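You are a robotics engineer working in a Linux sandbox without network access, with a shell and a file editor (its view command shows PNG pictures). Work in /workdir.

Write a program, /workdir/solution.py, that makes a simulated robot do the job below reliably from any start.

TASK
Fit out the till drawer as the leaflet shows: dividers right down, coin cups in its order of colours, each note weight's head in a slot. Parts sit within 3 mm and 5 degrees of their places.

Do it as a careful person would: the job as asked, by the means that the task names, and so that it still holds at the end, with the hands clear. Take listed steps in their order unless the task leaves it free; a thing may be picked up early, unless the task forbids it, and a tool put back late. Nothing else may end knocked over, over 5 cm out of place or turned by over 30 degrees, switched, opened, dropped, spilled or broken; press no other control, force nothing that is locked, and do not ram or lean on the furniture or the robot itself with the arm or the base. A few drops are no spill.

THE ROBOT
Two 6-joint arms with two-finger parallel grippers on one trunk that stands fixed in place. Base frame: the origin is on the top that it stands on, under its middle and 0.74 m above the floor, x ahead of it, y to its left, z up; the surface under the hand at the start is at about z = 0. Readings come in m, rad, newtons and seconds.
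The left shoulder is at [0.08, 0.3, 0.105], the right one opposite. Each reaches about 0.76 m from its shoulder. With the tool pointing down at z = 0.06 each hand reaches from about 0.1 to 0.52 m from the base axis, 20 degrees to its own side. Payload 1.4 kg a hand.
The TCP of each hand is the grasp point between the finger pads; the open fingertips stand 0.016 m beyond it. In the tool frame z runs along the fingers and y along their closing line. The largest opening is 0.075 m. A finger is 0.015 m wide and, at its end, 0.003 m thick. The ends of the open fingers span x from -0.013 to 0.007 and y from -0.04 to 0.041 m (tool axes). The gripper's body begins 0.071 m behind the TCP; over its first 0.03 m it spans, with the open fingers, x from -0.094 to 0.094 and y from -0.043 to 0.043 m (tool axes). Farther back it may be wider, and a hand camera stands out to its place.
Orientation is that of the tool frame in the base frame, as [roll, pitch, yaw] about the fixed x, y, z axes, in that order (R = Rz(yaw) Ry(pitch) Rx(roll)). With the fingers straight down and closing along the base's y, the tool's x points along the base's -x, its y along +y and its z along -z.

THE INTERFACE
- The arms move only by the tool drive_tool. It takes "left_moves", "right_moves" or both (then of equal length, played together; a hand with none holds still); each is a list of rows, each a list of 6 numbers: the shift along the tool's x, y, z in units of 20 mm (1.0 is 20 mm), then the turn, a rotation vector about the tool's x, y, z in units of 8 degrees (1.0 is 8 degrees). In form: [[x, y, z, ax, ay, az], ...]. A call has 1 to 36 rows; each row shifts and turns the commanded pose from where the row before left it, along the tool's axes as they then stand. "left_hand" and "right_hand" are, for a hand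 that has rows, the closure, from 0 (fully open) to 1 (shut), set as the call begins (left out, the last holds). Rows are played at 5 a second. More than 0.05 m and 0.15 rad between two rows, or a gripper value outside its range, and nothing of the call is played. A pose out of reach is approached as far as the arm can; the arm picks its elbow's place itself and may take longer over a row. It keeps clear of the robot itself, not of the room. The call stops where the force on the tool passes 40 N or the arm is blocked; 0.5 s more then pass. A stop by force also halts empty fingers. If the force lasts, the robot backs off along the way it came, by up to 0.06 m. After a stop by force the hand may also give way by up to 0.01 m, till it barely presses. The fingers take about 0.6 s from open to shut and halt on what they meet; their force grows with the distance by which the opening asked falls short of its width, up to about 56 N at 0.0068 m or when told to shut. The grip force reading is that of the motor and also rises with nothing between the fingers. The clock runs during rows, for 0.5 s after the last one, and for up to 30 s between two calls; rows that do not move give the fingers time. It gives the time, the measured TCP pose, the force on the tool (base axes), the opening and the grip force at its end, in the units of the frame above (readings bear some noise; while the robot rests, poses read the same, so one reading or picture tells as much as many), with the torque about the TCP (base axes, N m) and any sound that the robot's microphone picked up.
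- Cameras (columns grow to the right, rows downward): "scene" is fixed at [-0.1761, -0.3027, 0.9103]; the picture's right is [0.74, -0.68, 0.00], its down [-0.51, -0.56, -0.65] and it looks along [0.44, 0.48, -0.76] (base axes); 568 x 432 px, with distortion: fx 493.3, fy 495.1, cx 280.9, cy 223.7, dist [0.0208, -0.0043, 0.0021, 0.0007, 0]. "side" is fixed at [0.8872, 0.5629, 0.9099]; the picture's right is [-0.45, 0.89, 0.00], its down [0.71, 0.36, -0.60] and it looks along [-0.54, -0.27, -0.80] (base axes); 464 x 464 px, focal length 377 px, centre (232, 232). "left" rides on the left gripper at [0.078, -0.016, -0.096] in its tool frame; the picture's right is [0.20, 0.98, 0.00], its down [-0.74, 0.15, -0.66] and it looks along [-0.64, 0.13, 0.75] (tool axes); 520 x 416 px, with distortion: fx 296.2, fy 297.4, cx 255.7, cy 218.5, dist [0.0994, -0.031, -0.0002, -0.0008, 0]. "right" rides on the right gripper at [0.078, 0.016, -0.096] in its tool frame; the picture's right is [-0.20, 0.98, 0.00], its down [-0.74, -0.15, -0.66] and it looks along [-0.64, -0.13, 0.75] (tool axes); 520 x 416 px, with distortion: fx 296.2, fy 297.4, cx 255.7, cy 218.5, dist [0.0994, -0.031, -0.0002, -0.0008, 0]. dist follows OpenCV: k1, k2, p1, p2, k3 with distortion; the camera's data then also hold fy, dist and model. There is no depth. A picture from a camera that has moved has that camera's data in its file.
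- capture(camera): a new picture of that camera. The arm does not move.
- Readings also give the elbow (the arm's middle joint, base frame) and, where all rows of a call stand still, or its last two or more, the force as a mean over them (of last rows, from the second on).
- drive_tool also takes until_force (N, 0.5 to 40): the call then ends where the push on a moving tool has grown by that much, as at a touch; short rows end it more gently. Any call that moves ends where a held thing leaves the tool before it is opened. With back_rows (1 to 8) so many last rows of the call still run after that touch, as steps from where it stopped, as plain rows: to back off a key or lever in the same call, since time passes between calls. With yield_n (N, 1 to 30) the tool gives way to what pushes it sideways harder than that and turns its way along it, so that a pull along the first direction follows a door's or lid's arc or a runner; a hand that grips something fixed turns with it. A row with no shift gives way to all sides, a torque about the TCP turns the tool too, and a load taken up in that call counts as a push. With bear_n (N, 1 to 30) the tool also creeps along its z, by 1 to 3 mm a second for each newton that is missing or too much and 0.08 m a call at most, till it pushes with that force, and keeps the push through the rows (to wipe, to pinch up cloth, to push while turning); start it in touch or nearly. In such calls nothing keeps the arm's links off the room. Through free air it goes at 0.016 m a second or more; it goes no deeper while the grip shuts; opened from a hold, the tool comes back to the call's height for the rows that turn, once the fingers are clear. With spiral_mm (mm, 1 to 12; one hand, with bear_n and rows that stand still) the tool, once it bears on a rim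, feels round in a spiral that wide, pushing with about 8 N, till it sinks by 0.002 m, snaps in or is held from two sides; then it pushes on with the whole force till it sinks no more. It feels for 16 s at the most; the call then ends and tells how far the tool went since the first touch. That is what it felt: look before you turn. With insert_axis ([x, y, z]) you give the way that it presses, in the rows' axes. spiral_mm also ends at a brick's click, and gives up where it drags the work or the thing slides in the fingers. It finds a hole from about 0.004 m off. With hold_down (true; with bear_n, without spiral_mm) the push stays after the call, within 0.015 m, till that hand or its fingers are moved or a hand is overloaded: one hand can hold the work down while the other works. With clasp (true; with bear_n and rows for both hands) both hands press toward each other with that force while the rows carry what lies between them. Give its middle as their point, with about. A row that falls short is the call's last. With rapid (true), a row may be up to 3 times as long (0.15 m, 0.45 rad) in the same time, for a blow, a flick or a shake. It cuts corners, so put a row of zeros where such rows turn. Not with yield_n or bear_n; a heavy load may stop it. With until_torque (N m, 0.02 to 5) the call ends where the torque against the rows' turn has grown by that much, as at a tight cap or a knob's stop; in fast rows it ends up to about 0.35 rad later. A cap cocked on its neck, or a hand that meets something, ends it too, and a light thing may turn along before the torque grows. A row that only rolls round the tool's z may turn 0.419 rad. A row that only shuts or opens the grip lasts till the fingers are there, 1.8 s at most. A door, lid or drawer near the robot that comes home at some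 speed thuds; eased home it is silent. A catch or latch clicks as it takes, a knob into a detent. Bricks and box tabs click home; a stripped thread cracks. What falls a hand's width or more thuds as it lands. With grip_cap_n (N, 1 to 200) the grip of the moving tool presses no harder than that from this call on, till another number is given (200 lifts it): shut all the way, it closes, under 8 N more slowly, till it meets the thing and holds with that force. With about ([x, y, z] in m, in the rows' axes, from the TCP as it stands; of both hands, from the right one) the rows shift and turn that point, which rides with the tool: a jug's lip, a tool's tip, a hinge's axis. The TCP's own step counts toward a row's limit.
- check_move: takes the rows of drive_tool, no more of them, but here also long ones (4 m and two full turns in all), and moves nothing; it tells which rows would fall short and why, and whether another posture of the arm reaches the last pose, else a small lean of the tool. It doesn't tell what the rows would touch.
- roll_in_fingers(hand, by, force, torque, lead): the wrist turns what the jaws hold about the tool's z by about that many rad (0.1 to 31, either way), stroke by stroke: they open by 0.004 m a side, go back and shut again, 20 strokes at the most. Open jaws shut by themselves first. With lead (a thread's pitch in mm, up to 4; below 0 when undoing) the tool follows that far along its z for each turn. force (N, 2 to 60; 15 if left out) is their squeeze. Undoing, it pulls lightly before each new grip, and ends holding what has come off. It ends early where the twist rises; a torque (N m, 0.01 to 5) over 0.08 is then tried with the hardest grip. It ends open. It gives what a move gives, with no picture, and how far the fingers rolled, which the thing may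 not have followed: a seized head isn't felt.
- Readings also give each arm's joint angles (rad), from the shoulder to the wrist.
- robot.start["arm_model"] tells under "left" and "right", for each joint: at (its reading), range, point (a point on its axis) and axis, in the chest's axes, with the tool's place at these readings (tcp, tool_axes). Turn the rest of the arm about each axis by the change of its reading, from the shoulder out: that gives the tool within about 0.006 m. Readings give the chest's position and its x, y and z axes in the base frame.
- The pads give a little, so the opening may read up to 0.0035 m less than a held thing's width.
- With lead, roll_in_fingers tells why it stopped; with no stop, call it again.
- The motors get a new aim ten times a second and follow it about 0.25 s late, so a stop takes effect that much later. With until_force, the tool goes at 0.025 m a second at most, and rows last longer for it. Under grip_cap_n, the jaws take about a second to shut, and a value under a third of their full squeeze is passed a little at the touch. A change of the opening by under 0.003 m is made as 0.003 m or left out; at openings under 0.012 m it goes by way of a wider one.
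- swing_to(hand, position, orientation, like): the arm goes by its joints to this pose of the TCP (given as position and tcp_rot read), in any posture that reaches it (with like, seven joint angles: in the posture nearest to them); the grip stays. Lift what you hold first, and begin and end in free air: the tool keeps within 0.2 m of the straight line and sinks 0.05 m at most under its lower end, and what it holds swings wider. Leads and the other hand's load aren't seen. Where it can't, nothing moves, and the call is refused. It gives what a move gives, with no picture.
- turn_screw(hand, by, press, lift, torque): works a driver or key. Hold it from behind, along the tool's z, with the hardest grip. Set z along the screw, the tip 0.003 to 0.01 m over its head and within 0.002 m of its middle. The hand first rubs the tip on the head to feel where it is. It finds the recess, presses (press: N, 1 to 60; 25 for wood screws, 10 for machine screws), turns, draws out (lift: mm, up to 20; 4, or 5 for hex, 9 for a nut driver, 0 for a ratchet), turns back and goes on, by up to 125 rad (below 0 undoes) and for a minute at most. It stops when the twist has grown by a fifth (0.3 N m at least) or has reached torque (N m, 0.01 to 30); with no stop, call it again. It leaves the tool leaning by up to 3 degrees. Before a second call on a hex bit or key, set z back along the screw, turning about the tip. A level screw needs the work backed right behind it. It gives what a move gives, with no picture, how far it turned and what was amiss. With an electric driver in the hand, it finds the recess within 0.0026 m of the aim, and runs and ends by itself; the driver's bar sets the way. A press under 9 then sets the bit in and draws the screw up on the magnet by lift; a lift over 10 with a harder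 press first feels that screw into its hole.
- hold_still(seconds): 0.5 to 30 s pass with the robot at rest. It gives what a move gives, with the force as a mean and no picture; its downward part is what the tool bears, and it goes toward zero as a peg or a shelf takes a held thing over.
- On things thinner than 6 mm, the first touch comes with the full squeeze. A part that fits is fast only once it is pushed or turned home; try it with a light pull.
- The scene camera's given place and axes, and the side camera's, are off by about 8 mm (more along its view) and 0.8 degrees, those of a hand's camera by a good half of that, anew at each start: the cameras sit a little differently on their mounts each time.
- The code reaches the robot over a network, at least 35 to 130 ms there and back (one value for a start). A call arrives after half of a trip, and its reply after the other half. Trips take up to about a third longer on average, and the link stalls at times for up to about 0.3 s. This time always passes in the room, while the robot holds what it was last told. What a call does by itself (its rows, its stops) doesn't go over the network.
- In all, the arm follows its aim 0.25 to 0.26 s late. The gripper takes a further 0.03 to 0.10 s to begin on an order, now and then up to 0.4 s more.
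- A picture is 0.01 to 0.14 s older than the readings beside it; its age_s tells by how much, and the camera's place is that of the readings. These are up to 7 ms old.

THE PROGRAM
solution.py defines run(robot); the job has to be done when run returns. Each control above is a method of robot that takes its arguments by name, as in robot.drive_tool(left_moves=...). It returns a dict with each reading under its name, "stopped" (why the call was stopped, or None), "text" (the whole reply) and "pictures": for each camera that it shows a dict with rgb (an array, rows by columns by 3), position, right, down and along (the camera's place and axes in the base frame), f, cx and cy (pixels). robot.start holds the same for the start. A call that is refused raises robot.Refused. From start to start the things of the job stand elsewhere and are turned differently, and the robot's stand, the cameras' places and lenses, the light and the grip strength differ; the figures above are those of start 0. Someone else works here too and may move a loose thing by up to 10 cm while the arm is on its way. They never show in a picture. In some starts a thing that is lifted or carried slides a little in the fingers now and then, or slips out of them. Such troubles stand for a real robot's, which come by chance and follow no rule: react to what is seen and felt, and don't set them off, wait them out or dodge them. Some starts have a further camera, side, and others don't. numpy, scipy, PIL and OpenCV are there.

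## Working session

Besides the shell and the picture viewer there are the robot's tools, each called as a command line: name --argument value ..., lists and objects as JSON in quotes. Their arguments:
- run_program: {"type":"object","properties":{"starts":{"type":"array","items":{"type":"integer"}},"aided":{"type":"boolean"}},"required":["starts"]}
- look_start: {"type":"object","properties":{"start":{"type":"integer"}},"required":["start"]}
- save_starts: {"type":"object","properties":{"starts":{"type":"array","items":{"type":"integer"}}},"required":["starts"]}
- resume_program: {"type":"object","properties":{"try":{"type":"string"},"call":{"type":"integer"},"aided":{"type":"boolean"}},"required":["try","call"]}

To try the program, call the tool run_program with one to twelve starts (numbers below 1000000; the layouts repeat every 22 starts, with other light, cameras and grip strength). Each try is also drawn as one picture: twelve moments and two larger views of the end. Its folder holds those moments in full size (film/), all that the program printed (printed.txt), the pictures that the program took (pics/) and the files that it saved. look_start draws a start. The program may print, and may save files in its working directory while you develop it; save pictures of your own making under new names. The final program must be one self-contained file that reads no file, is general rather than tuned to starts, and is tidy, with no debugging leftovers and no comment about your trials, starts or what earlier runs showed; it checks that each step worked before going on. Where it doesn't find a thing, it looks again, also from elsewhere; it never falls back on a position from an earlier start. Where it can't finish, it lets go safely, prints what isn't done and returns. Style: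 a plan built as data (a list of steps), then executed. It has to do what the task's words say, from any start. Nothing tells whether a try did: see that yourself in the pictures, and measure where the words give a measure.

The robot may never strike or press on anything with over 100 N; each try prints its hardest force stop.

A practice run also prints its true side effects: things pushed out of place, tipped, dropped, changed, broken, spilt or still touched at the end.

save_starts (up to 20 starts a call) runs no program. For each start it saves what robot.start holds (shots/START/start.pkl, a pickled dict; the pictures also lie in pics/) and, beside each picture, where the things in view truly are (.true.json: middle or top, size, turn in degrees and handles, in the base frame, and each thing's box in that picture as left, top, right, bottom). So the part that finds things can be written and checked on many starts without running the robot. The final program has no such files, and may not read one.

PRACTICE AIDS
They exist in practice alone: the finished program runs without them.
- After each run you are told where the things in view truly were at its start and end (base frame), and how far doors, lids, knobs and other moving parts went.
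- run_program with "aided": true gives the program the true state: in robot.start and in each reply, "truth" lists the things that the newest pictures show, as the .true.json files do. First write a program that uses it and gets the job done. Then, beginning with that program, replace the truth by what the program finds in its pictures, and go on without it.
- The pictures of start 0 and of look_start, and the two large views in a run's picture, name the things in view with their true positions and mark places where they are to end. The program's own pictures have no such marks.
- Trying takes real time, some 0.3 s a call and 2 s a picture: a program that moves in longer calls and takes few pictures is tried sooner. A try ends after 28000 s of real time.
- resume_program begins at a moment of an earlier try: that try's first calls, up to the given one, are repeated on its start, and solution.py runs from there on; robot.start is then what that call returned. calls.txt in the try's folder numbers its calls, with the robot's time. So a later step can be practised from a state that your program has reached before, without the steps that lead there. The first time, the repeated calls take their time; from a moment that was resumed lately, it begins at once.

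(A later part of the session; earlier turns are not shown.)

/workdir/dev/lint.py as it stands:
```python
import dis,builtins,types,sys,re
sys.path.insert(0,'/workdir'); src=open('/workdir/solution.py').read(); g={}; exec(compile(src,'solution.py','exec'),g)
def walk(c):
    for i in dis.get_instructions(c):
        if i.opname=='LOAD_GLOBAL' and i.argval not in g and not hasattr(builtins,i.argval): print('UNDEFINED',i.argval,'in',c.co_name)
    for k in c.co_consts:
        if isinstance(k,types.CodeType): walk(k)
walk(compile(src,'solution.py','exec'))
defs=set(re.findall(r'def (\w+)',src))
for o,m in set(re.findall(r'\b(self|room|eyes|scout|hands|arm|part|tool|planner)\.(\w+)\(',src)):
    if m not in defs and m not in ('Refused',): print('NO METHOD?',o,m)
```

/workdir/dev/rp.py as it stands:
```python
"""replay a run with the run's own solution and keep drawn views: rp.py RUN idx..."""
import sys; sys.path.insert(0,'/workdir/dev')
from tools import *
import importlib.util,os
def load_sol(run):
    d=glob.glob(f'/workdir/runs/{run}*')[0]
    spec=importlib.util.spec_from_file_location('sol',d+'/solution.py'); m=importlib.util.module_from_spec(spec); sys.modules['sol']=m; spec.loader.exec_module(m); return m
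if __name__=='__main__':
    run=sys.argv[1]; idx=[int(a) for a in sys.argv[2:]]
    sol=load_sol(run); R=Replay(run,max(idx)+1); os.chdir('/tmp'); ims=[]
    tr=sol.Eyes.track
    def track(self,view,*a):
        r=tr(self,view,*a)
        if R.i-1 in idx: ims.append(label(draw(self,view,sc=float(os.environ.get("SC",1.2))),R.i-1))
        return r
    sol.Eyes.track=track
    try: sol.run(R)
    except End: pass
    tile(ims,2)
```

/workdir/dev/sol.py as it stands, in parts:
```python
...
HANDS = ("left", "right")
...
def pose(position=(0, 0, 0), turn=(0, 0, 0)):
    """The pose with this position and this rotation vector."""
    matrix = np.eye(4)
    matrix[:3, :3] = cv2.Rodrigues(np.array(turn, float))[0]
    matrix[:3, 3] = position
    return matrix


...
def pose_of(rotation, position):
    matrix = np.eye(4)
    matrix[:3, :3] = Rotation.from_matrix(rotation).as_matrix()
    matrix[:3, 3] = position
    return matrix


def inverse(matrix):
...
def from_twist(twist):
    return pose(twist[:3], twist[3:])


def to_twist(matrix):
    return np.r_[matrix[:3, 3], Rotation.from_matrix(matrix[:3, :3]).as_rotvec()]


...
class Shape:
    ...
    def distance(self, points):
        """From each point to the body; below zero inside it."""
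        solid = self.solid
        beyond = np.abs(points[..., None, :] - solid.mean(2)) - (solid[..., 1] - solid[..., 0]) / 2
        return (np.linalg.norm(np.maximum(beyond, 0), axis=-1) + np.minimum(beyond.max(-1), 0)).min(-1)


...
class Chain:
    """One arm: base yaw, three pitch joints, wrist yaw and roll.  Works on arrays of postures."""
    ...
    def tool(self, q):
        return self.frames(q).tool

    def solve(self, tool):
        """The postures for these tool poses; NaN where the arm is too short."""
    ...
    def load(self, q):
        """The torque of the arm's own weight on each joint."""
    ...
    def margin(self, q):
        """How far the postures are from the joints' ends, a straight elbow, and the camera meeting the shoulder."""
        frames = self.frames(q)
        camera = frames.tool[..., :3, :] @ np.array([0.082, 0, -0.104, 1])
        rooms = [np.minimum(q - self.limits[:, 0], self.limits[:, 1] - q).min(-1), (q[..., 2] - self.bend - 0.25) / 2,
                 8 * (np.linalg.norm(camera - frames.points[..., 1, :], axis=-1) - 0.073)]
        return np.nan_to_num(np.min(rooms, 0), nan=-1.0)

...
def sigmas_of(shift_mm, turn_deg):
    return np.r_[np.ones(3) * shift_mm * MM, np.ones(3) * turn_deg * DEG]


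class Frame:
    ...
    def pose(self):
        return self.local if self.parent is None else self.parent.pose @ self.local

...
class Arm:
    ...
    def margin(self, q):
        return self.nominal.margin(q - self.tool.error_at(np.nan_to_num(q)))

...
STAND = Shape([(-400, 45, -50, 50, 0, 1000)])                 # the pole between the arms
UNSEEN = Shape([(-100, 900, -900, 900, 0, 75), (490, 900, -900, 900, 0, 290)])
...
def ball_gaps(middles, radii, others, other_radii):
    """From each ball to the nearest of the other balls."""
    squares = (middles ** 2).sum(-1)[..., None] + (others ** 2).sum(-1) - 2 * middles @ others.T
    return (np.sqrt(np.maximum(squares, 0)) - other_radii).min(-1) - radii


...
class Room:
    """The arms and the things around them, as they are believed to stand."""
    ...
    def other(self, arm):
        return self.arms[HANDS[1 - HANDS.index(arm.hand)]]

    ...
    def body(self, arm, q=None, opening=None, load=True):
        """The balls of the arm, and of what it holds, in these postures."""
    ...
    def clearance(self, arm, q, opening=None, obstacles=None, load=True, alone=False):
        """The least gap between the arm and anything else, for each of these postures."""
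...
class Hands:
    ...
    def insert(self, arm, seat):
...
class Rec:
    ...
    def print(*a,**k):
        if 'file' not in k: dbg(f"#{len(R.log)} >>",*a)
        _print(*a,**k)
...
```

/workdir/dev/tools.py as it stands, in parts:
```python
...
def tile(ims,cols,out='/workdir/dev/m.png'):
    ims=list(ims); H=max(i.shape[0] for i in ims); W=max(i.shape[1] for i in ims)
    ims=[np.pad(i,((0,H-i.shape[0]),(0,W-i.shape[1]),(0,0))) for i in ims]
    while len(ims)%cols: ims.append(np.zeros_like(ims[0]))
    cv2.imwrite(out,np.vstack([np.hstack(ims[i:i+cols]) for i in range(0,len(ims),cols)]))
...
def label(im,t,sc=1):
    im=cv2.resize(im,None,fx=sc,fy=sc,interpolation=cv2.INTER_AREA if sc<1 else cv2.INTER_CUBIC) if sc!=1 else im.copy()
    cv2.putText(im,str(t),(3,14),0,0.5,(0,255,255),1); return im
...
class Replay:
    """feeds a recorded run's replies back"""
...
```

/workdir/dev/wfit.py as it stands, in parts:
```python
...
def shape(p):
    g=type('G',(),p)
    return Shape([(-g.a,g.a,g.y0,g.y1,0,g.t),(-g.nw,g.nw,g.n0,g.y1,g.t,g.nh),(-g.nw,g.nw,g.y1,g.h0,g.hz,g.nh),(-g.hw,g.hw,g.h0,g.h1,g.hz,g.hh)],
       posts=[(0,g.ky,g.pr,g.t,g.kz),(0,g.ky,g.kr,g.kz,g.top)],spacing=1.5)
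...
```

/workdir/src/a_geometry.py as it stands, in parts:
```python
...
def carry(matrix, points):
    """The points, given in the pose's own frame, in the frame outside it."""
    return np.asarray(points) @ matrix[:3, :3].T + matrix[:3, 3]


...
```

```bash
cd /workdir; cat > /tmp/b.py <<'EOF'
import pickle,numpy as np,sys,cv2
D=pickle.load(open('/workdir/dev/fr.pkl','rb'))
def run_len(c):
    d=np.diff(c); nz=np.flatnonzero(np.abs(d)>2e-5)
    if not len(nz): return 0
    s=np.sign(d[nz[-1]]); 
    # extreme-based
    return (c[-1]-c.min()) if c[-1]>=c.max()-1e-3 else (c[-1]-c.max()) if c[-1]<=c.min()+1e-3 else 0
W,H=230,150
rows=[]
for run,es in D.items():
    ims=[]
    for j in range(6):
        im=np.full((H,W,3),255,np.uint8)
        for v in range(-60,61,20): cv2.line(im,(0,int(H/2-v)),(W,int(H/2-v)),(200,200,200) if v else (0,0,0),1)
        L=np.array([e['load'][j] for e in es if e['hand']=='left']); 
        for k,e in enumerate(es):
            if e['hand']!='left' or np.isnan(e['cmd']).any(): continue
            r=run_len(e['cmd'][:,j])
            if abs(r)<0.08: continue
            x=e['i']/es[-1]['i'] if len(sys.argv)>1 or np.ptp(L)<0.05 else (e['load'][j]-L.min())/(np.ptp(L))
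            cv2.circle(im,(int(5+x*(W-10)),int(H/2-(e['cmd'][-1,j]-e['read'][j])*1e3)),2,(0,0,255) if r>0 else (255,0,0),-1)
        cv2.putText(im,f"{run[4:]} j{j} {L.min():.1f}..{L.max():.1f}",(2,12),0,0.4,(0,0,0)); cv2.rectangle(im,(0,0),(W-1,H-1),(0,0,0))
        ims.append(im)
    rows.append(np.hstack(ims))
cv2.imwrite('/workdir/dev/m.png',np.vstack(rows))
EOF
python /tmp/b.py t
```

```text
(no output)
```

View /workdir/dev/m.png

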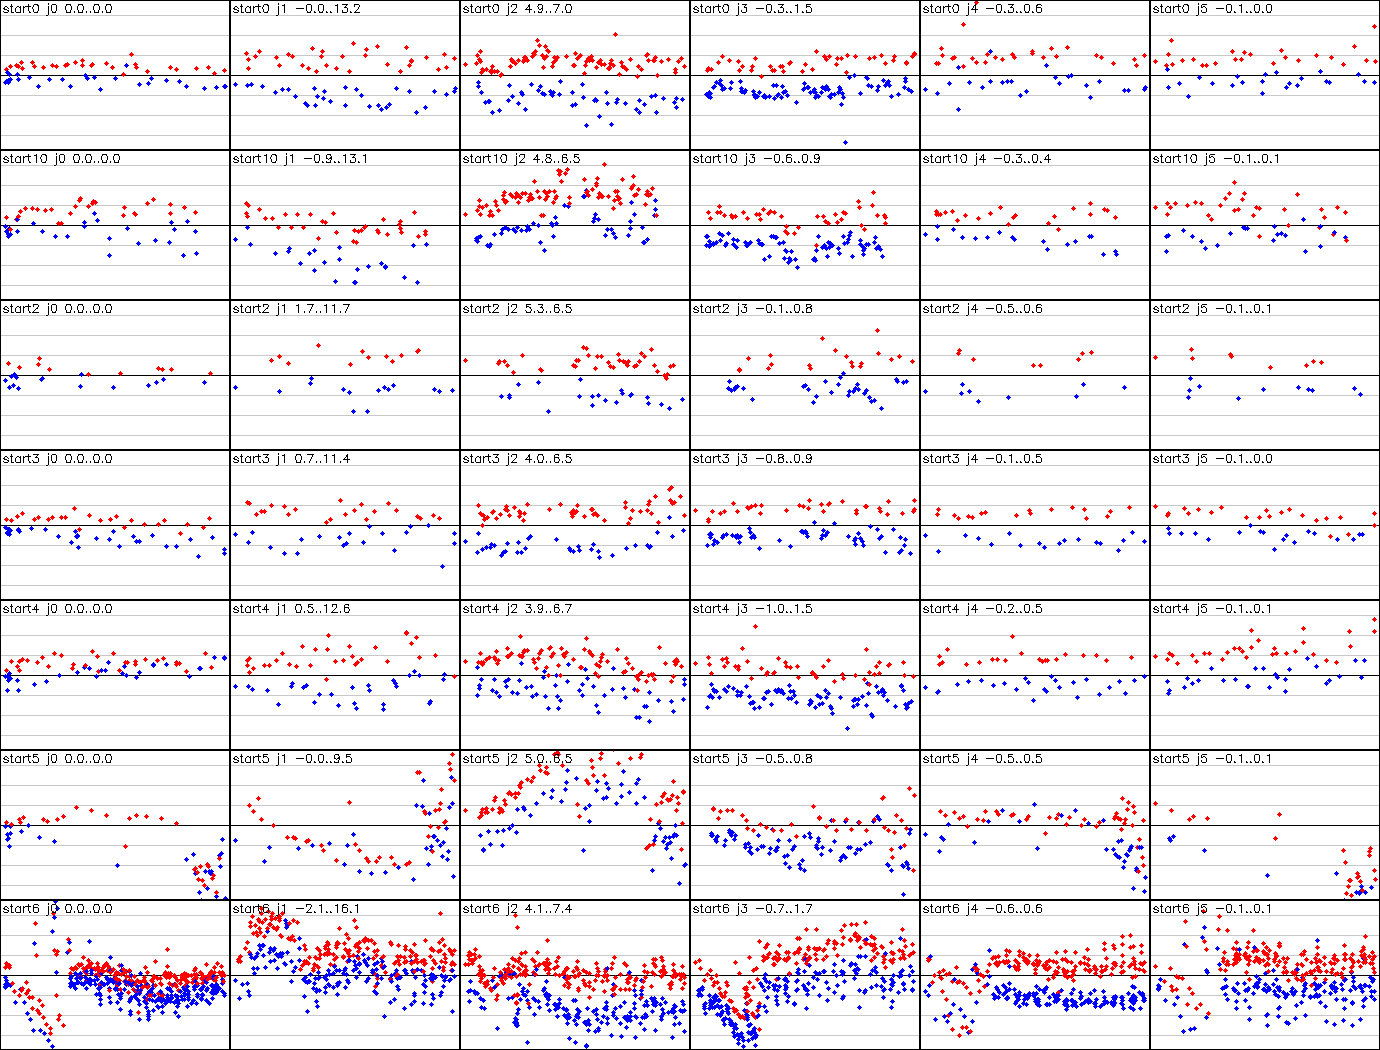

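```bash
cd /workdir; sed -n 140,150p runs/024_start5/calls.txt | cut -c1-400; python - <<'EOF'
import pickle,numpy as np
st,log=pickle.load(open('/workdir/runs/024_start5/log.pkl','rb'))
print(log[146]['reply']['text'][:1200]); print(np.round(log[146]['args']['left_moves'],4))
EOF
```

```text
140 333.2 s drive_tool
141 338.1 s drive_tool
142 338.2 s capture
143 338.3 s capture
144 344.4 s drive_tool
145 344.4 s capture
146 344.5 s capture
147 348.6 s drive_tool
148 348.6 s capture
149 348.8 s capture
150 352.8 s drive_tool
time: 348.6
left_position: [0.3125, 0.0549, 0.1048]
left_tcp_rot: [-2.974, 0.248, 3.111]
left_ft_force: [0.5, 0.1, 1.4]
left_ft_torque: [0.0, 0.06, -0.07]
left_opening: 0.005
left_gripper_force: 52.1
left_joint angles: [0.705, 0.162, 0.0, 1.73, 0.951, 1.592, 0.651]
left_elbow: [0.108, 0.2591, 0.366]
right_position: [0.2376, -0.0402, 0.138]
right_tcp_rot: [2.609, -0.594, 2.562]
right_ft_force: [0.7, -0.2, 2.2]
right_ft_torque: [-0.08, 0.03, -0.04]
right_opening: 0.0
right_gripper_force: 35.7
right_joint angles: [0.501, -0.093, 0.0, 2.164, 0.771, 0.845, 1.36]
right_elbow: [0.056, -0.302, 0.3682]
left joints allow a turn about the tool's z of: [2.793, -1.396]
chest position: [0.0, -0.0001, 0.105]
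chest axes: [[1.0, 0.0, 0.0], [0.0, 1.0, 0.0], [0.0, 0.0, 1.0]]
[[-4.691e-01 -2.510e-01 -8.728e-01  2.076e-01 -1.422e-01  3.100e-03]
 [-8.420e-02  4.660e-02 -2.201e-01  5.730e-02  5.900e-03  4.510e-02]
 [-7.400e-02 -1.540e-02 -3.252e-01  5.280e-02 -1.660e-02 -3.600e-03]
 [-6.880e-02 -1.390e-02 -3.263e-01  5.260e-02 -1.690e-02 -3.300e-03]
 [-4.300e-02 -8.800e-03 -2.180e-01  3.490e-02 -1.150e-02 -2.000e-03]
 [-2.070e-02 -4.300e-03 -1.092e-01  1.740e-02 -5.800e-03 -9.000e-04]
 [ 3.690e-01  2.273e-01  6.761e-01 -1.243e-01  1.148e-01 -2.640e-02]
 [ 9.690e-02 -1.610e-02  2.767e-01 -1.016e-01  2.870e-02 -4.600e-02]
 [ 6.200e-02  3.000e-03  1.681e-01 -2.440e-02  6.400e-03 -9.000e-04]
 [ 6.350e-02  3.700e-03  1.675e-01 -2.440e-02  6.200e-03 -9.000e-04]
 [ 6.500e-02  4.400e-03  1.668e-01 -2.450e-02  6.100e-03 -8.000e-04]
 [ 6.650e-02  5.100e-03  1.661e-01 -2.450e-02  5.900e-03 -7.000e-04]
 [ 6.790e-02  5.800e-03  1.654e-01 -2.450e-02  5.800e-03 -6.000e-04]
 [ 4.610e-02  4.200e-03  1.099e-01 -1.640e-02  3.800e-03 -4.000e-04]
 [ 2.330e-02  2.200e-03  5.480e-02 -8.200e-03  1.900e-03 -2.000e-04]
 [-0.000e+00  0.000e+00 -0.000e+00  0.000e+00 -0.000e+00 -0.000e+00]]
```

```bash
cd /workdir; cat > /tmp/c.py <<'EOF'
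import sys; sys.path.insert(0,'/workdir/dev')
from tools import *
from sol import *
def series(st,log,step):
    ch={h:Chain(st,h) for h in HANDS}; cmd={h:None for h in HANDS}; out=[]
    def rp(r,h): return pose_of(Rotation.from_euler('xyz',r[h+'_tcp_rot']).as_matrix(),r[h+'_position'])
    for i,e in enumerate(log):
        a,r=e['args'],e['reply']
        if e['call']=='swing_to':
            h=a['hand']; cmd[h]=pose_of(Rotation.from_euler('xyz',a['orientation']).as_matrix(),a['position'])
        elif e['call']=='drive_tool':
            h='left' if 'left_moves' in a else 'right'
            if cmd[h] is None: continue
            for row in a[h+'_moves']: cmd[h]=step(cmd[h],np.array(row))
            if h=='left': out.append(ch[h].solve(cmd[h])-ch[h].solve(rp(r,h)))
            if r['stopped']: cmd[h]=None
    return np.array(out)
S=sigmas_of(20,8)
H={'plain':lambda T,r:T@from_twist(r*S),
 'r1':lambda T,r:T@from_twist(np.round(r,1)*S),
 'r2':lambda T,r:T@from_twist(np.round(r,2)*S),
 'r3':lambda T,r:T@from_twist(np.round(r,3)*S),
 'turnfirst':lambda T,r:T@pose(turn=(r*S)[3:])@pose((r*S)[:3]),
 'half':lambda T,r:T@pose(turn=(r*S)[3:]/2)@pose((r*S)[:3])@pose(turn=(r*S)[3:]/2),
 'euler':lambda T,r:T@pose_of(Rotation.from_euler('xyz',(r*S)[3:]).as_matrix(),(r*S)[:3]),
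 'f16':lambda T,r:T@from_twist(r.astype(np.float16).astype(float)*S),
}
for run in ['024_start5','023_start10','024_start4']:
    st,log=pickle.load(open(f'/workdir/runs/{run}/log.pkl','rb'))
    for k,f in H.items():
        d=series(st,log,f); print(run,k,np.round(np.sqrt(np.nanmean(d**2,0))*1e3,1))
EOF
python /tmp/c.py
```

```text
024_start5 plain [28.8 32.4 46.7 21.6 15.9 35.7]
024_start5 r1 [551.6 802.7 383.7 816.  976.4 466.2]
024_start5 r2 [133.8 153.4 356.  316.1 163.  157.4]
024_start5 r3 [27.4 32.2 45.8 20.  15.2 34.6]
024_start5 turnfirst [1218.2  473.5  384.6  410.   351.9 1778. ]
024_start5 half [638.8 387.5 300.8 199.  219.4 946.9]
024_start5 euler [ 57.6  41.7 106.1  72.1  80.4  80. ]
024_start5 f16 [28.7 32.2 46.6 21.6 15.9 35.5]
023_start10 plain [12.8 22.1 25.8 20.5 12.5 14.3]
023_start10 r1 [318.2 330.5 493.8 652.2 291.9 267. ]
023_start10 r2 [22.4 29.5 44.9 57.5 31.2 27. ]
023_start10 r3 [12.  22.4 27.5 21.2 12.7 16.7]
023_start10 turnfirst [1403.6  611.5  638.2  403.4  230.7 1592.4]
023_start10 half [332.1 464.1 469.1 202.5  94.2 336.3]
023_start10 euler [ 30.6  50.8  80.7 151.4  75.7  36.8]
023_start10 f16 [12.9 22.1 25.8 20.5 12.5 14.3]
024_start4 plain [12.2 20.6 16.  19.8 14.2 17.3]
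024_start4 r1 [ 833.9  778.6  642.  1408.7  836.9 1121.6]
024_start4 r2 [56.7 31.5 73.2 47.1 17.8 37.2]
024_start4 r3 [10.8 17.5 15.7 18.7 13.1 14.8]
024_start4 turnfirst [2021.8  580.1  525.7  382.3  401.4 1945.2]
024_start4 half [1327.7  577.3  508.2  257.9  336.1 1335.2]
024_start4 euler [157.  224.2 179.7 243.8 233.  142.2]
024_start4 f16 [12.3 20.7 16.2 19.7 14.3 17.5]
```

```bash
cd /workdir; cat > /tmp/d.py <<'EOF'
import sys; sys.path.insert(0,'/workdir/dev')
from tools import *
from sol import *
from fr import series
run=sys.argv[1]; es,ch=series(run); ch=ch['left']
W=np.array([6,16,15,13,12,10])*1e-3
q=None; rows=[]
for e in es:
    if e['hand']!='left': continue
    if q is None: q=e['before'].copy()
    for c in e['cmd']: q=np.clip(q,c-W,c+W)
    G=ch.tool(e['read'])@inverse(ch.tool(q)); T=ch.tool(q)
    d=np.r_[(ch.tool(e['read'])-T)[:3,3]*1e3,to_twist(G)[3:]*1e3]
    rows.append((e['i'],len(e['cmd'])-1,*d,*((e['read']-q)*1e3)))
rows=np.array(rows)
ims=[]
for k in range(12):
    im=np.full((200,440,3),255,np.uint8); s=3 if k<3 else 1
    for v in range(-100,101,20): cv2.line(im,(0,100-v),(440,100-v),(200,200,200) if v else (0,0,0),1)
    for r in rows:
        if r[0]<int(sys.argv[2]): cv2.circle(im,(int(r[0]*440/int(sys.argv[2])),int(100-s*r[2+k])),2,(0,0,255),-1)
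    ims.append(label(im,['x','y','z','rx','ry','rz',0,1,2,3,4,5][k]))
tile(ims,3)
EOF
python /tmp/d.py 024_start5 560
```

```text
(no output)
```

View /workdir/dev/m.png

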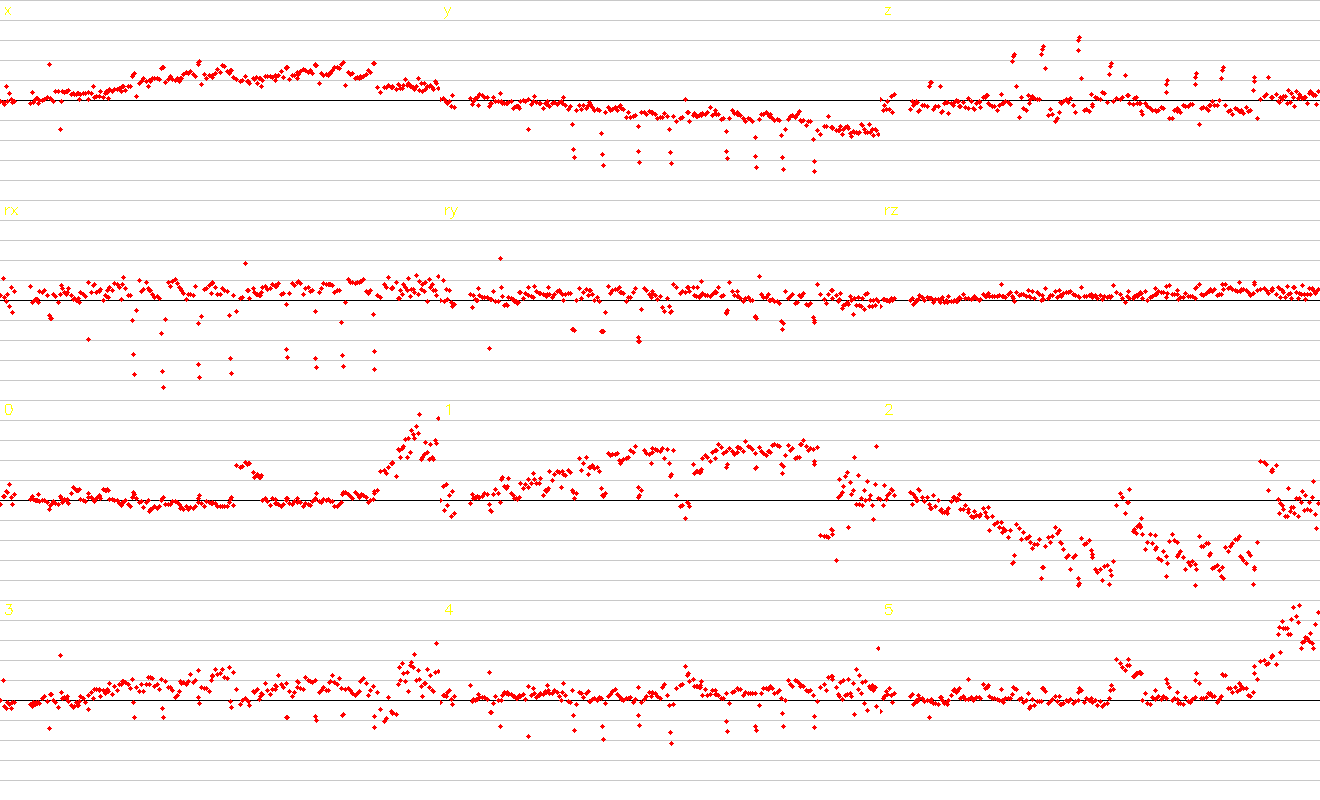

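```bash
cd /workdir; cat > /tmp/e.py <<'EOF'
import sys; sys.path.insert(0,'/workdir/dev')
from tools import *
from sol import *
from fr import series
from scipy.ndimage import median_filter, gaussian_filter1d
W=np.array([6,16,15,13,12,10])*1e-3
rows=[]; ALL={}
for run in sys.argv[1:]:
  es0,chs=series(run)
  for hand in HANDS:
    ch=chs[hand]; es=[e for e in es0 if e['hand']==hand and not np.isnan(e['cmd']).any() and e['i']<460]
    if len(es)<40: continue
    q=es[0]['before'].copy(); d=[]
    for e in es:
        for c in e['cmd']: q=np.clip(q,c-W,c+W)
        d.append((ch.tool(e['read'])-ch.tool(q))[:3,3]); e['edge']=(e['cmd'][-1]-q)/W
    d=gaussian_filter1d(median_filter(np.array(d),(21,1),mode='nearest'),6,axis=0); d-=0
    for e,v in zip(es,d):
        T=ch.tool(e['cmd'][-1]); T[:3,3]+=v; e['gap']=ch.solve(T)-e['read']
    ALL[run,hand]=es
    ims=[]; Wd,H=230,110
    for j in range(6):
        im=np.full((H,Wd,3),255,np.uint8)
        for v in range(-40,41,10): cv2.line(im,(0,int(H/2-v*1.3)),(Wd,int(H/2-v*1.3)),(200,200,200) if v else (0,0,0),1)
        L=np.array([e['load'][j] if j in (1,2,3,4) else e['read'][j] for e in es])
        for e,l in zip(es,L):
            c=e['cmd'][:,j]
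            if abs(e['edge'][j])<0.99 or abs(e['gap'][j])>0.05 or np.isnan(e['gap'][j]): continue
            cv2.circle(im,(int(5+(l-L.min())/np.ptp(L)*(Wd-10)),int(H/2-e['gap'][j]*1.3e3)),1,(0,0,255) if e['edge'][j]>0 else (255,0,0),-1)
        cv2.putText(im,f"{run[4:]}{hand[0]} j{j} {L.min():.1f}..{L.max():.1f}",(2,12),0,0.4,(0,0,0)); cv2.rectangle(im,(0,0),(Wd-1,H-1),(0,0,0)); ims.append(im)
    rows.append(np.hstack(ims))
    G=np.array([e['gap'] for e in es])*1e3; E=np.array([e['edge'] for e in es])
    print(run,hand[0],' '.join(f"{np.nanmedian(G[E[:,j]<-.99,j]):4.0f}/{np.nanmedian(G[E[:,j]>.99,j]):<3.0f}" for j in range(6)))
cv2.imwrite('/workdir/dev/m.png',np.vstack(rows[:10]))
EOF
python /tmp/e.py 023_start0 023_start10 024_start2 024_start3 024_start4 024_start5 024_start6
```

```text
023_start0 l   -7/8    -22/13   -12/22   -20/4     -9/17    -7/11 
023_start0 r  -10/6    -13/16   -16/14   -15/15   -14/12   -13/10 
023_start10 l   -9/4    -24/10    -8/23   -24/6    -15/5    -14/6  
023_start10 r   -9/6    -13/18   -18/18   -23/15   -17/13    -9/12 
024_start2 l   -6/8    -18/12   -10/20   -18/9    -18/16    -9/10 
024_start3 l   -9/5    -16/13   -14/18   -17/12   -14/9    -10/10 
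024_start3 r   -7/7    -18/10    -7/21   -24/5    -19/15    -9/10 
024_start4 l   -7/8    -20/12   -11/19   -19/10   -10/14    -8/11 
024_start4 r   -8/6    -19/16    -9/17   -22/12   -13/13   -12/13 
024_start5 l  -12/4    -14/10    -8/24   -21/0    -10/5    -19/5  
024_start6 l  -12/-2   -21/12   -11/21   -20/9    -22/-0   -14/6  
```

View /workdir/dev/m.png

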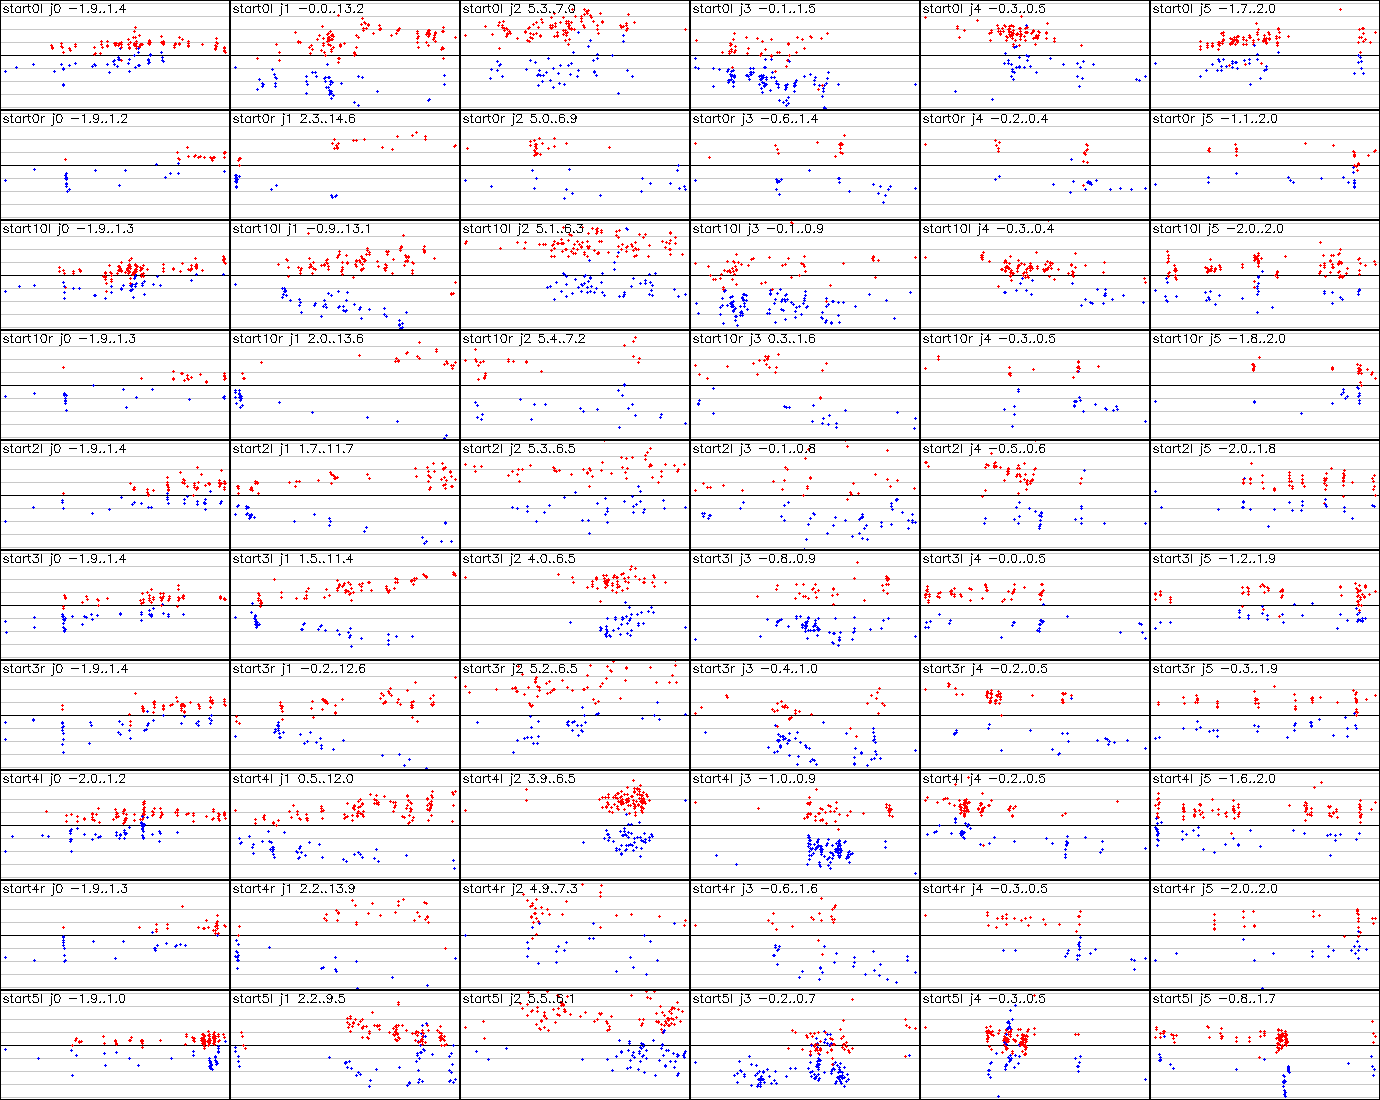

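```bash
cd /workdir; grep -n "" runs/024_start2/dbg.txt | sed -n '/#175 PICK/,/#270 PICK/p' | cut -c1-150 | head -50; python - <<'EOF'
import pickle,numpy as np
st,log=pickle.load(open('/workdir/runs/024_start2/log.pkl','rb'))
for i in range(176,196):
    e=log[i]; r=e['reply']
    t=[ (np.round(t['centre'],3).tolist(),np.round(t['foot_top_z'],3).tolist()) for t in r.get('truth') or [] if t['name']=='short divider' and t['centre'][1]>0]
    print(i,e['call'],len(e['args'].get('left_moves',[])),e['args'].get('left_hand'),r.get('left_position'),r.get('left_opening'),r.get('stopped'),t, [l for l in r['text'].split('\n') if 'sound' in l or 'heard' in l or 'thud' in l])
EOF
cat runs/024_start1/dbg.txt; cat runs/024_start1/calls.txt | tail -45 | awk '{printf "%s ",$4}'
```

```text
37:#175 PICK short divider left cost 4.4 final True spot [-75.0 0.0 33.0] lean -32 t=457
38:   at grip [-0.3 -1.8 -0.0][0.2 -0.1 -0.2] s69 opening 4.9
39:#185 >> the short dividers: the short divider slipped out of the left hand; trying again
40:#185 locate short divider -> #188 [331.7 137.6 65.3][-0.3 -0.7 -11.7]
41:#188 PICK short divider left cost 4.5 final True spot [-75.0 0.0 33.0] lean -32 t=478
42:#193 >> the short dividers: the short divider is not where it was; trying again
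43:#193 locate short divider -> #195 [323.6 133.7 0.0][-0.0 -0.0 168.0]
44:#195 PICK short divider left cost 4.8 final True spot [-75.0 0.0 33.0] lean -32 t=490
45:   at grip [-0.1 -0.5 -0.4][0.2 -0.2 0.1] s75 opening 4.9
46:#208 [313.0 -143.6 87.6][-0.1 0.7 -2.6] d74 s58 d82 s74 | d74 s59 d82 s74
47:#211 hov [-3.2 -0.8 2.7][-3.2 -0.4 3.8] r-9 h1,-1,-1,-0 F0 T60/60 E0,0,-1,1 d72 s56 d82 s79 | d73 s60 d82 s76
48:#214 hov [1.6 0.6 1.9][1.6 0.2 2.0] r-9 h1,-1,-1,-0 F1 T58/60 E0,1,0,-1 d75 s57 d82 s79 | d75 s62 d82 s79
49:#217 hov [0.1 1.8 -4.8][0.1 0.5 -4.2] r-8 h1,-1,-1,-0 F0 T52/53 E0,0,0,0 d73 s52 d83 s79 | d73 s57 d83 s79
50:#220 hov [0.3 -0.7 3.8][0.3 -0.7 3.6] r-9 h1,-1,-1,-0 F1 T59/62 E0,0,1,-1 d74 s54 d82 s79 | d74 s61 d82 s78
51:#223 hov [-0.9 -0.1 -3.9][-0.9 -0.4 -3.1] r-9 h0,-1,-1,-0 F1 T53/54 E0,0,0,0 d73 s51 d83 s80 | d73 s58 d83 s79
52:#229 go4 [-1.4 0.5 41.4][-1.4 0.5 41.9] r-1 h1,-1,-1,-0 F-2 T41/42 E0,0,0,0 d71 s48 d84 s73 | d71 s56 d84 s72
53:#232 go1 [-0.5 0.6 24.6][-0.5 0.0 25.1] r0 h1,-1,-1,-0 F-1 T24/25 E-1,0,1,0 d68 s49 d83 s60 | d68 s54 d83 s60
54:#236 go4 [-1.0 0.4 20.4][-0.9 0.2 17.0] r0 h1,-1,-1,-0 F-1 T17/21 E-1,0,0,-1 d70 s50 d83 s61 | d70 s55 d84 s61
55:#239 go1 [-0.4 -0.5 2.9][-0.4 0.3 -0.1] r-0 h2,-1,-1,-0 F3 T0/3 E0,0,0,0 d67 s0 d83 s69
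56:#244 LEFT [-0.7 -0.2 -0.1][0.1 0.1 -0.0] T0/0 E0,0,0,0 d74 s77 d85 s65
57:#244 PICK short divider left cost 6.0 final False spot [15.0 0.0 33.0] lean -0 t=631
58:   at grip [1.1 1.4 2.1][0.1 -0.9 0.1] s82 opening 4.9
59:   set down at [130.0 41.0 0.0][0.0 0.0 80.0]
60:#256 [128.6 40.7 79.7][0.3 0.3 80.2] d72 s93 d76 s78
61:#259 [127.9 37.8 8.9][-0.1 0.4 79.9] d61 s94 d70 s88
62:#262 [129.3 40.8 4.9][0.3 0.1 79.9] d66 s94 d70 s88
63:#265 [129.1 40.7 -1.7][0.2 -0.2 79.8] d66 s88 d72 s87
64:#270 LEFT [129.7 40.7 -1.4][0.6 0.7 80.0] T-8/-8 E-2,2,-2,-1 d76 s93 d69 s91
65:#270 PICK short divider right cost 1.6 final True spot [-15.0 0.0 33.0] lean -0 t=678
176 drive_tool 18 0.6799999999999999 [0.255, 0.1469, 0.1218] 0.0239 None [([0.343, 0.185, 0.029], [0.006, 0.052]), ([0.333, 0.136, 0.029], [0.006, 0.052])] []
177 capture 0 None None None None [([0.343, 0.185, 0.029], [0.006, 0.052]), ([0.333, 0.136, 0.029], [0.006, 0.052])] []
178 drive_tool 16 None [0.2554, 0.149, 0.0729] 0.0239 None [([0.343, 0.185, 0.029], [0.006, 0.052]), ([0.333, 0.136, 0.029], [0.006, 0.052])] []
179 capture 0 None None None None [([0.343, 0.185, 0.029], [0.006, 0.052]), ([0.333, 0.136, 0.029], [0.006, 0.052])] []
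180 drive_tool 16 None [0.2552, 0.146, 0.0769] 0.0239 None [([0.343, 0.185, 0.029], [0.006, 0.052]), ([0.333, 0.136, 0.029], [0.006, 0.052])] []
181 capture 0 None None None None [([0.343, 0.185, 0.029], [0.006, 0.052]), ([0.333, 0.136, 0.029], [0.006, 0.052])] []
182 drive_tool 15 None [0.2553, 0.1447, 0.0467] 0.0239 None [([0.343, 0.185, 0.029], [0.006, 0.052]), ([0.333, 0.136, 0.029], [0.006, 0.052])] []
183 drive_tool 5 1.0 [0.2556, 0.145, 0.0468] 0.0049 None [([0.343, 0.184, 0.029], [0.006, 0.052]), ([0.333, 0.135, 0.029], [0.006, 0.052])] []
184 drive_tool 19 None [0.2577, 0.1448, 0.1092] 0.0 stopped in row 15 (left hand): the held thing left the tool; the commanded pose is now the measured one [([0.343, 0.184, 0.029], [0.006, 0.052]), ([0.327, 0.137, 0.029], [0.006, 0.052])] []
185 swing_to 0 None [0.2567, 0.1458, 0.1087] 0.0 None [([0.343, 0.184, 0.029], [0.006, 0.052]), ([0.327, 0.137, 0.029], [0.006, 0.052])] []
186 drive_tool 21 1.0 [0.3673, 0.1844, 0.2392] 0.0 None [([0.343, 0.184, 0.029], [0.006, 0.052]), ([0.327, 0.137, 0.029], [0.006, 0.052])] []
187 capture 0 None None None None [([0.343, 0.184, 0.029], [0.006, 0.052]), ([0.327, 0.137, 0.029], [0.006, 0.052])] []
188 drive_tool 17 0.6799999999999999 [0.2565, 0.1544, 0.1858] 0.0239 None [([0.343, 0.184, 0.029], [0.006, 0.052]), ([0.327, 0.137, 0.029], [0.006, 0.052])] []
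189 capture 0 None None None None [([0.343, 0.184, 0.029], [0.006, 0.052]), ([0.327, 0.137, 0.029], [0.006, 0.052])] []
190 drive_tool 17 None [0.2514, 0.1433, 0.1411] 0.0239 None [([0.343, 0.184, 0.029], [0.006, 0.052]), ([0.327, 0.137, 0.029], [0.006, 0.052])] []
191 capture 0 None None None None [([0.343, 0.184, 0.029], [0.006, 0.052]), ([0.327, 0.137, 0.029], [0.006, 0.052])] []
192 drive_tool 11 None [0.2536, 0.1429, 0.1806] 0.0239 None [([0.343, 0.184, 0.029], [0.006, 0.052]), ([0.327, 0.137, 0.029], [0.006, 0.052])] []
193 drive_tool 23 1.0 [0.2977, 0.1309, 0.2283] 0.0 None [([0.343, 0.184, 0.029], [0.006, 0.052]), ([0.327, 0.137, 0.029], [0.006, 0.052])] []
194 capture 0 None None None None [([0.343, 0.184, 0.029], [0.006, 0.052]), ([0.327, 0.137, 0.029], [0.006, 0.052])] []
195 drive_tool 18 0.6799999999999999 [0.2669, 0.1969, 0.123] 0.0239 None [([0.343, 0.184, 0.029], [0.006, 0.052]), ([0.327, 0.137, 0.029], [0.006, 0.052])] []
#81 >> Not done: all of it (no free way for the left arm).
drive_tool capture drive_tool capture drive_tool drive_tool drive_tool capture drive_tool capture drive_tool capture drive_tool capture drive_tool drive_tool drive_tool capture drive_tool capture drive_tool drive_tool capture drive_tool capture drive_tool capture drive_tool capture drive_tool drive_tool capture drive_tool drive_tool capture drive_tool capture drive_tool capture drive_tool drive_tool drive_tool capture drive_tool capture 
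```

```bash
cd /workdir; export OMP_NUM_THREADS=1 OPENBLAS_NUM_THREADS=1; cat > dev/nf.py <<'EOF'
"""nf.py RUN: replay until the first 'no free way', and explain it"""
import sys; sys.path.insert(0,'/workdir/dev')
from rp import *
import traceback
run=sys.argv[1]; sol=load_sol(run); R=Replay(run); os.chdir('/tmp')
tr=sol.Room.travel
def explain(room,arm,q):
    mid,rad=room.body(arm,q); n=len(rad)
    out=[(float((mid[:-2,2]-rad[:-2]).min()),'table',int((mid[:-2,2]-rad[:-2]).argmin()))]
    for p in room.parts:
        if p.known and p is not arm.held:
            g=p.shape.distance(sol.carry(sol.inverse(p.pose),mid[:-2]))-rad[:-2]; out.append((float(g.min()),p.name,int(g.argmin())))
    g=sol.STAND.distance(mid[:-2])-rad[:-2]; out.append((float(g.min()),'stand',int(g.argmin())))
    if not room.surveyed: g=sol.UNSEEN.distance(mid[:-2])-rad[:-2]; out.append((float(g.min()),'unseen',int(g.argmin())))
    g=sol.ball_gaps(mid[:-2],rad[:-2],*room.body(room.other(arm)))-0.015; out.append((float(g.min()),'other',int(g.argmin())))
    return f'{room.clearance(arm,q)*1e3:.0f} margin {arm.margin(q):.2f} n={n}',[(round(a*1e3),b,c) for a,b,c in sorted(out)[:3]]
def travel(self,arm,goal,*a):
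    try: return tr(self,arm,goal,*a)
    except sol.Trouble as t:
        print(R.i,t,[f.name for f in traceback.extract_stack()[4:-1]]); print(' from',arm.tool.posture,*explain(self,arm,arm.tool.posture)); print(' to',goal,*explain(self,arm,goal))
        print(' other',self.other(arm).tool.posture)
        if R.i>=int(sys.argv[2]):
            pickle.dump([(p.name,p.pose if p.known else None) for p in self.parts],open(f'/tmp/nf_{run}.pkl','wb'))
            for k in np.linspace(0,1,11): print('   ',round(k,1),*explain(self,arm,arm.tool.posture*(1-k)+goal*k))
            raise End
        raise
sol.Room.travel=travel
try: sol.run(R)
except End: pass
EOF
(python dev/nf.py 024_start1 75 > /tmp/o1 2>&1 &  python dev/nf.py 024_start2 270 > /tmp/o2 2>&1; wait); cat /tmp/o1 /tmp/o2 | cut -c1-220
```

```text
81 no free way for the left arm ['follow_hints', 'inspect', 'views_of']
 from [ 2.825  0.025  1.804  1.498  1.689 -1.292] 38 margin 0.10 n=72 [(38, 'unseen', 69), (40, 'stand', 54), (96, 'drawer', 69)]
 to [-0.893  0.702  1.109  1.452  0.77   1.126] 26 margin 0.14 n=72 [(26, 'unseen', 69), (50, 'drawer', 69), (63, 'short divider', 35)]
 other [-1.017 -0.358  1.625  1.446  1.252  1.721]
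    0.0 38 margin 0.10 n=72 [(38, 'unseen', 69), (40, 'stand', 54), (96, 'drawer', 69)]
    0.1 -20 margin 0.10 n=72 [(-20, 'stand', 56), (37, 'unseen', 69), (95, 'drawer', 69)]
    0.2 -86 margin 0.11 n=72 [(-86, 'stand', 55), (37, 'unseen', 1), (91, 'drawer', 69)]
    0.3 -60 margin 0.11 n=72 [(-60, 'stand', 42), (35, 'unseen', 1), (68, 'other', 56)]
    0.4 35 margin 0.12 n=72 [(35, 'unseen', 1), (46, 'stand', 42), (75, 'drawer', 69)]
    0.5 35 margin 0.12 n=72 [(35, 'unseen', 69), (65, 'drawer', 69), (75, 'yellow cup', 1)]
    0.6 -5 margin 0.13 n=72 [(-5, 'unseen', 56), (57, 'drawer', 69), (88, 'white cup', 5)]
    0.7 -73 margin 0.13 n=72 [(-73, 'unseen', 56), (51, 'drawer', 69), (89, 'white cup', 1)]
    0.8 -81 margin 0.14 n=72 [(-81, 'unseen', 56), (48, 'drawer', 69), (105, 'table', 69)]
    0.9 -64 margin 0.14 n=72 [(-64, 'unseen', 56), (47, 'drawer', 69), (103, 'table', 69)]
    1.0 26 margin 0.14 n=72 [(26, 'unseen', 69), (50, 'drawer', 69), (63, 'short divider', 35)]
the short dividers: the short divider slipped out of the left hand; trying again
the short dividers: the short divider is not where it was; trying again
270 no free way for the left arm ['advance', 'g', 'pick', 'park']
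 from [ 1.345  0.051  1.882  1.19   1.556 -0.402] 25 margin 0.38 n=72 [(25, 'stand', 42), (35, 'short divider', 3), (40, 'drawer', 1)]
 to [-1.02 -0.35  1.62  1.45  1.25  1.72] 40 margin 0.12 n=72 [(107, 'table', 69), (125, 'stand', 64), (153, 'short divider', 69)]
 other [0.603 0.415 1.611 1.272 0.431 1.216]
    0.0 25 margin 0.38 n=72 [(25, 'stand', 42), (35, 'short divider', 3), (40, 'drawer', 1)]
    0.1 -17 margin 0.35 n=72 [(-17, 'other', 43), (41, 'drawer', 1), (54, 'short divider', 2)]
    0.2 -39 margin 0.32 n=72 [(-39, 'other', 56), (63, 'drawer', 0), (86, 'short divider', 2)]
    0.3 34 margin 0.30 n=72 [(34, 'other', 34), (101, 'drawer', 2), (110, 'rack', 3)]
    0.4 40 margin 0.27 n=72 [(84, 'other', 32), (110, 'table', 69), (128, 'rack', 3)]
    0.5 40 margin 0.25 n=72 [(110, 'table', 69), (120, 'other', 54), (147, 'rack', 3)]
    0.6 40 margin 0.22 n=72 [(110, 'table', 69), (141, 'other', 54), (150, 'short divider', 69)]
    0.7 40 margin 0.20 n=72 [(109, 'table', 69), (152, 'short divider', 69), (176, 'other', 54)]
    0.8 40 margin 0.17 n=72 [(108, 'table', 69), (153, 'short divider', 69), (166, 'stand', 64)]
    0.9 40 margin 0.15 n=72 [(108, 'table', 69), (147, 'stand', 64), (154, 'short divider', 69)]
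    1.0 40 margin 0.12 n=72 [(107, 'table', 69), (125, 'stand', 64), (153, 'short divider', 69)]
```

```bash
cd /workdir; grep -A7 "set down at" runs/024_start6/dbg.txt | cut -c1-130; cat dev/ed.py; cat build.sh
```

```text
   set down at [230.0 556.7 0.0][0.0 0.0 20.0]
#342 [215.6 557.0 73.4][-0.8 1.3 19.2] d0 s84 d58 s86 | d0 s88 d59 s86
#345 [210.8 576.6 15.3][1.2 -1.7 20.2] d0 s84 d60 s90 | d0 s87 d60 s91
#348 [214.3 574.9 9.3][1.4 -1.7 19.8] d0 s83 d57 s90 | d0 s86 d58 s90
#351 [197.9 586.3 1.4][2.2 -1.2 20.5] d0 s87 d59 s91 | d0 s88 d59 s91
#356 LEFT [196.6 592.3 0.1][0.5 -0.0 20.5] T-8/-48 E17,32,0,40 d0 s5 d60 s22 | d0 s49 d61 s28
#356 PICK short divider left cost 0.9 final True spot [0.0 0.0 33.0] lean -16 t=964
   at grip [1.7 3.0 0.6][-0.0 0.3 0.1] s78 opening 5.1
--
   set down at [230.0 536.2 0.0][0.0 0.0 20.0]
#551 [219.9 548.1 83.5][2.4 -1.4 20.0] d0 s78 d0 s83
#554 [205.5 561.3 19.9][3.2 -2.2 20.1] d0 s81 d0 s91
#557 [209.8 558.0 13.8][2.5 -2.1 19.7] d0 s84 d0 s80
#560 [187.5 574.7 4.9][4.7 -2.2 20.3] d0 s82 d0 s91
#565 LEFT [184.8 573.4 0.1][0.3 -0.1 20.8] T-8/-36 E10,21,0,28 d0 s24 d0 s45 | d0 s24 d0 s55
#565 PICK short divider left cost 0.9 final True spot [0.0 0.0 33.0] lean -16 t=1485
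   at grip [-0.2 19.1 -23.1][-2.1 -1.6 0.4] s76 opening 0.0
--
   set down at [430.0 561.0 0.0][0.0 0.0 0.0]
#722 [417.9 569.5 80.4][2.1 -0.7 -0.5] d0 s79 d0 s86
#725 [405.3 594.8 21.1][2.7 -2.6 0.3] d0 s77 d0 s85
#728 [410.3 589.2 13.1][1.9 -2.7 -0.1] d0 s78 d0 s86
#731 [389.5 614.7 7.3][3.8 -0.7 1.2] d0 s73 d0 s82
#736 LEFT [389.3 615.0 0.3][0.4 -0.1 1.2] T? d0 s0 d0 s26 | d0 s15 d0 s19
#736 locate short divider #744 STOP None time: 1569.5 left_position: [0.2401, 0.4516, 0.3069] left_tcp_rot: [-2.67, -0.349, -0.585
#744 >> the short dividers: the left arm was stopped on its way; trying again
def sub(f,a,b):
    f='/workdir/'+f; s=open(f).read(); assert s.count(a)==1,(f,s.count(a),a); open(f,'w').write(s.replace(a,b))
def cut(f,a,b,new):
    """replace from the start of a up to the start of b (b None: to the end)"""
    f='/workdir/'+f; s=open(f).read(); i=s.index(a); j=s.index(b,i+1) if b else len(s); open(f,'w').write(s[:i]+new+s[j:])
#!/bin/bash
cd /workdir; cat src/*.py "$@" > solution.py; cp solution.py dev/sol.py
python dev/lint.py
```

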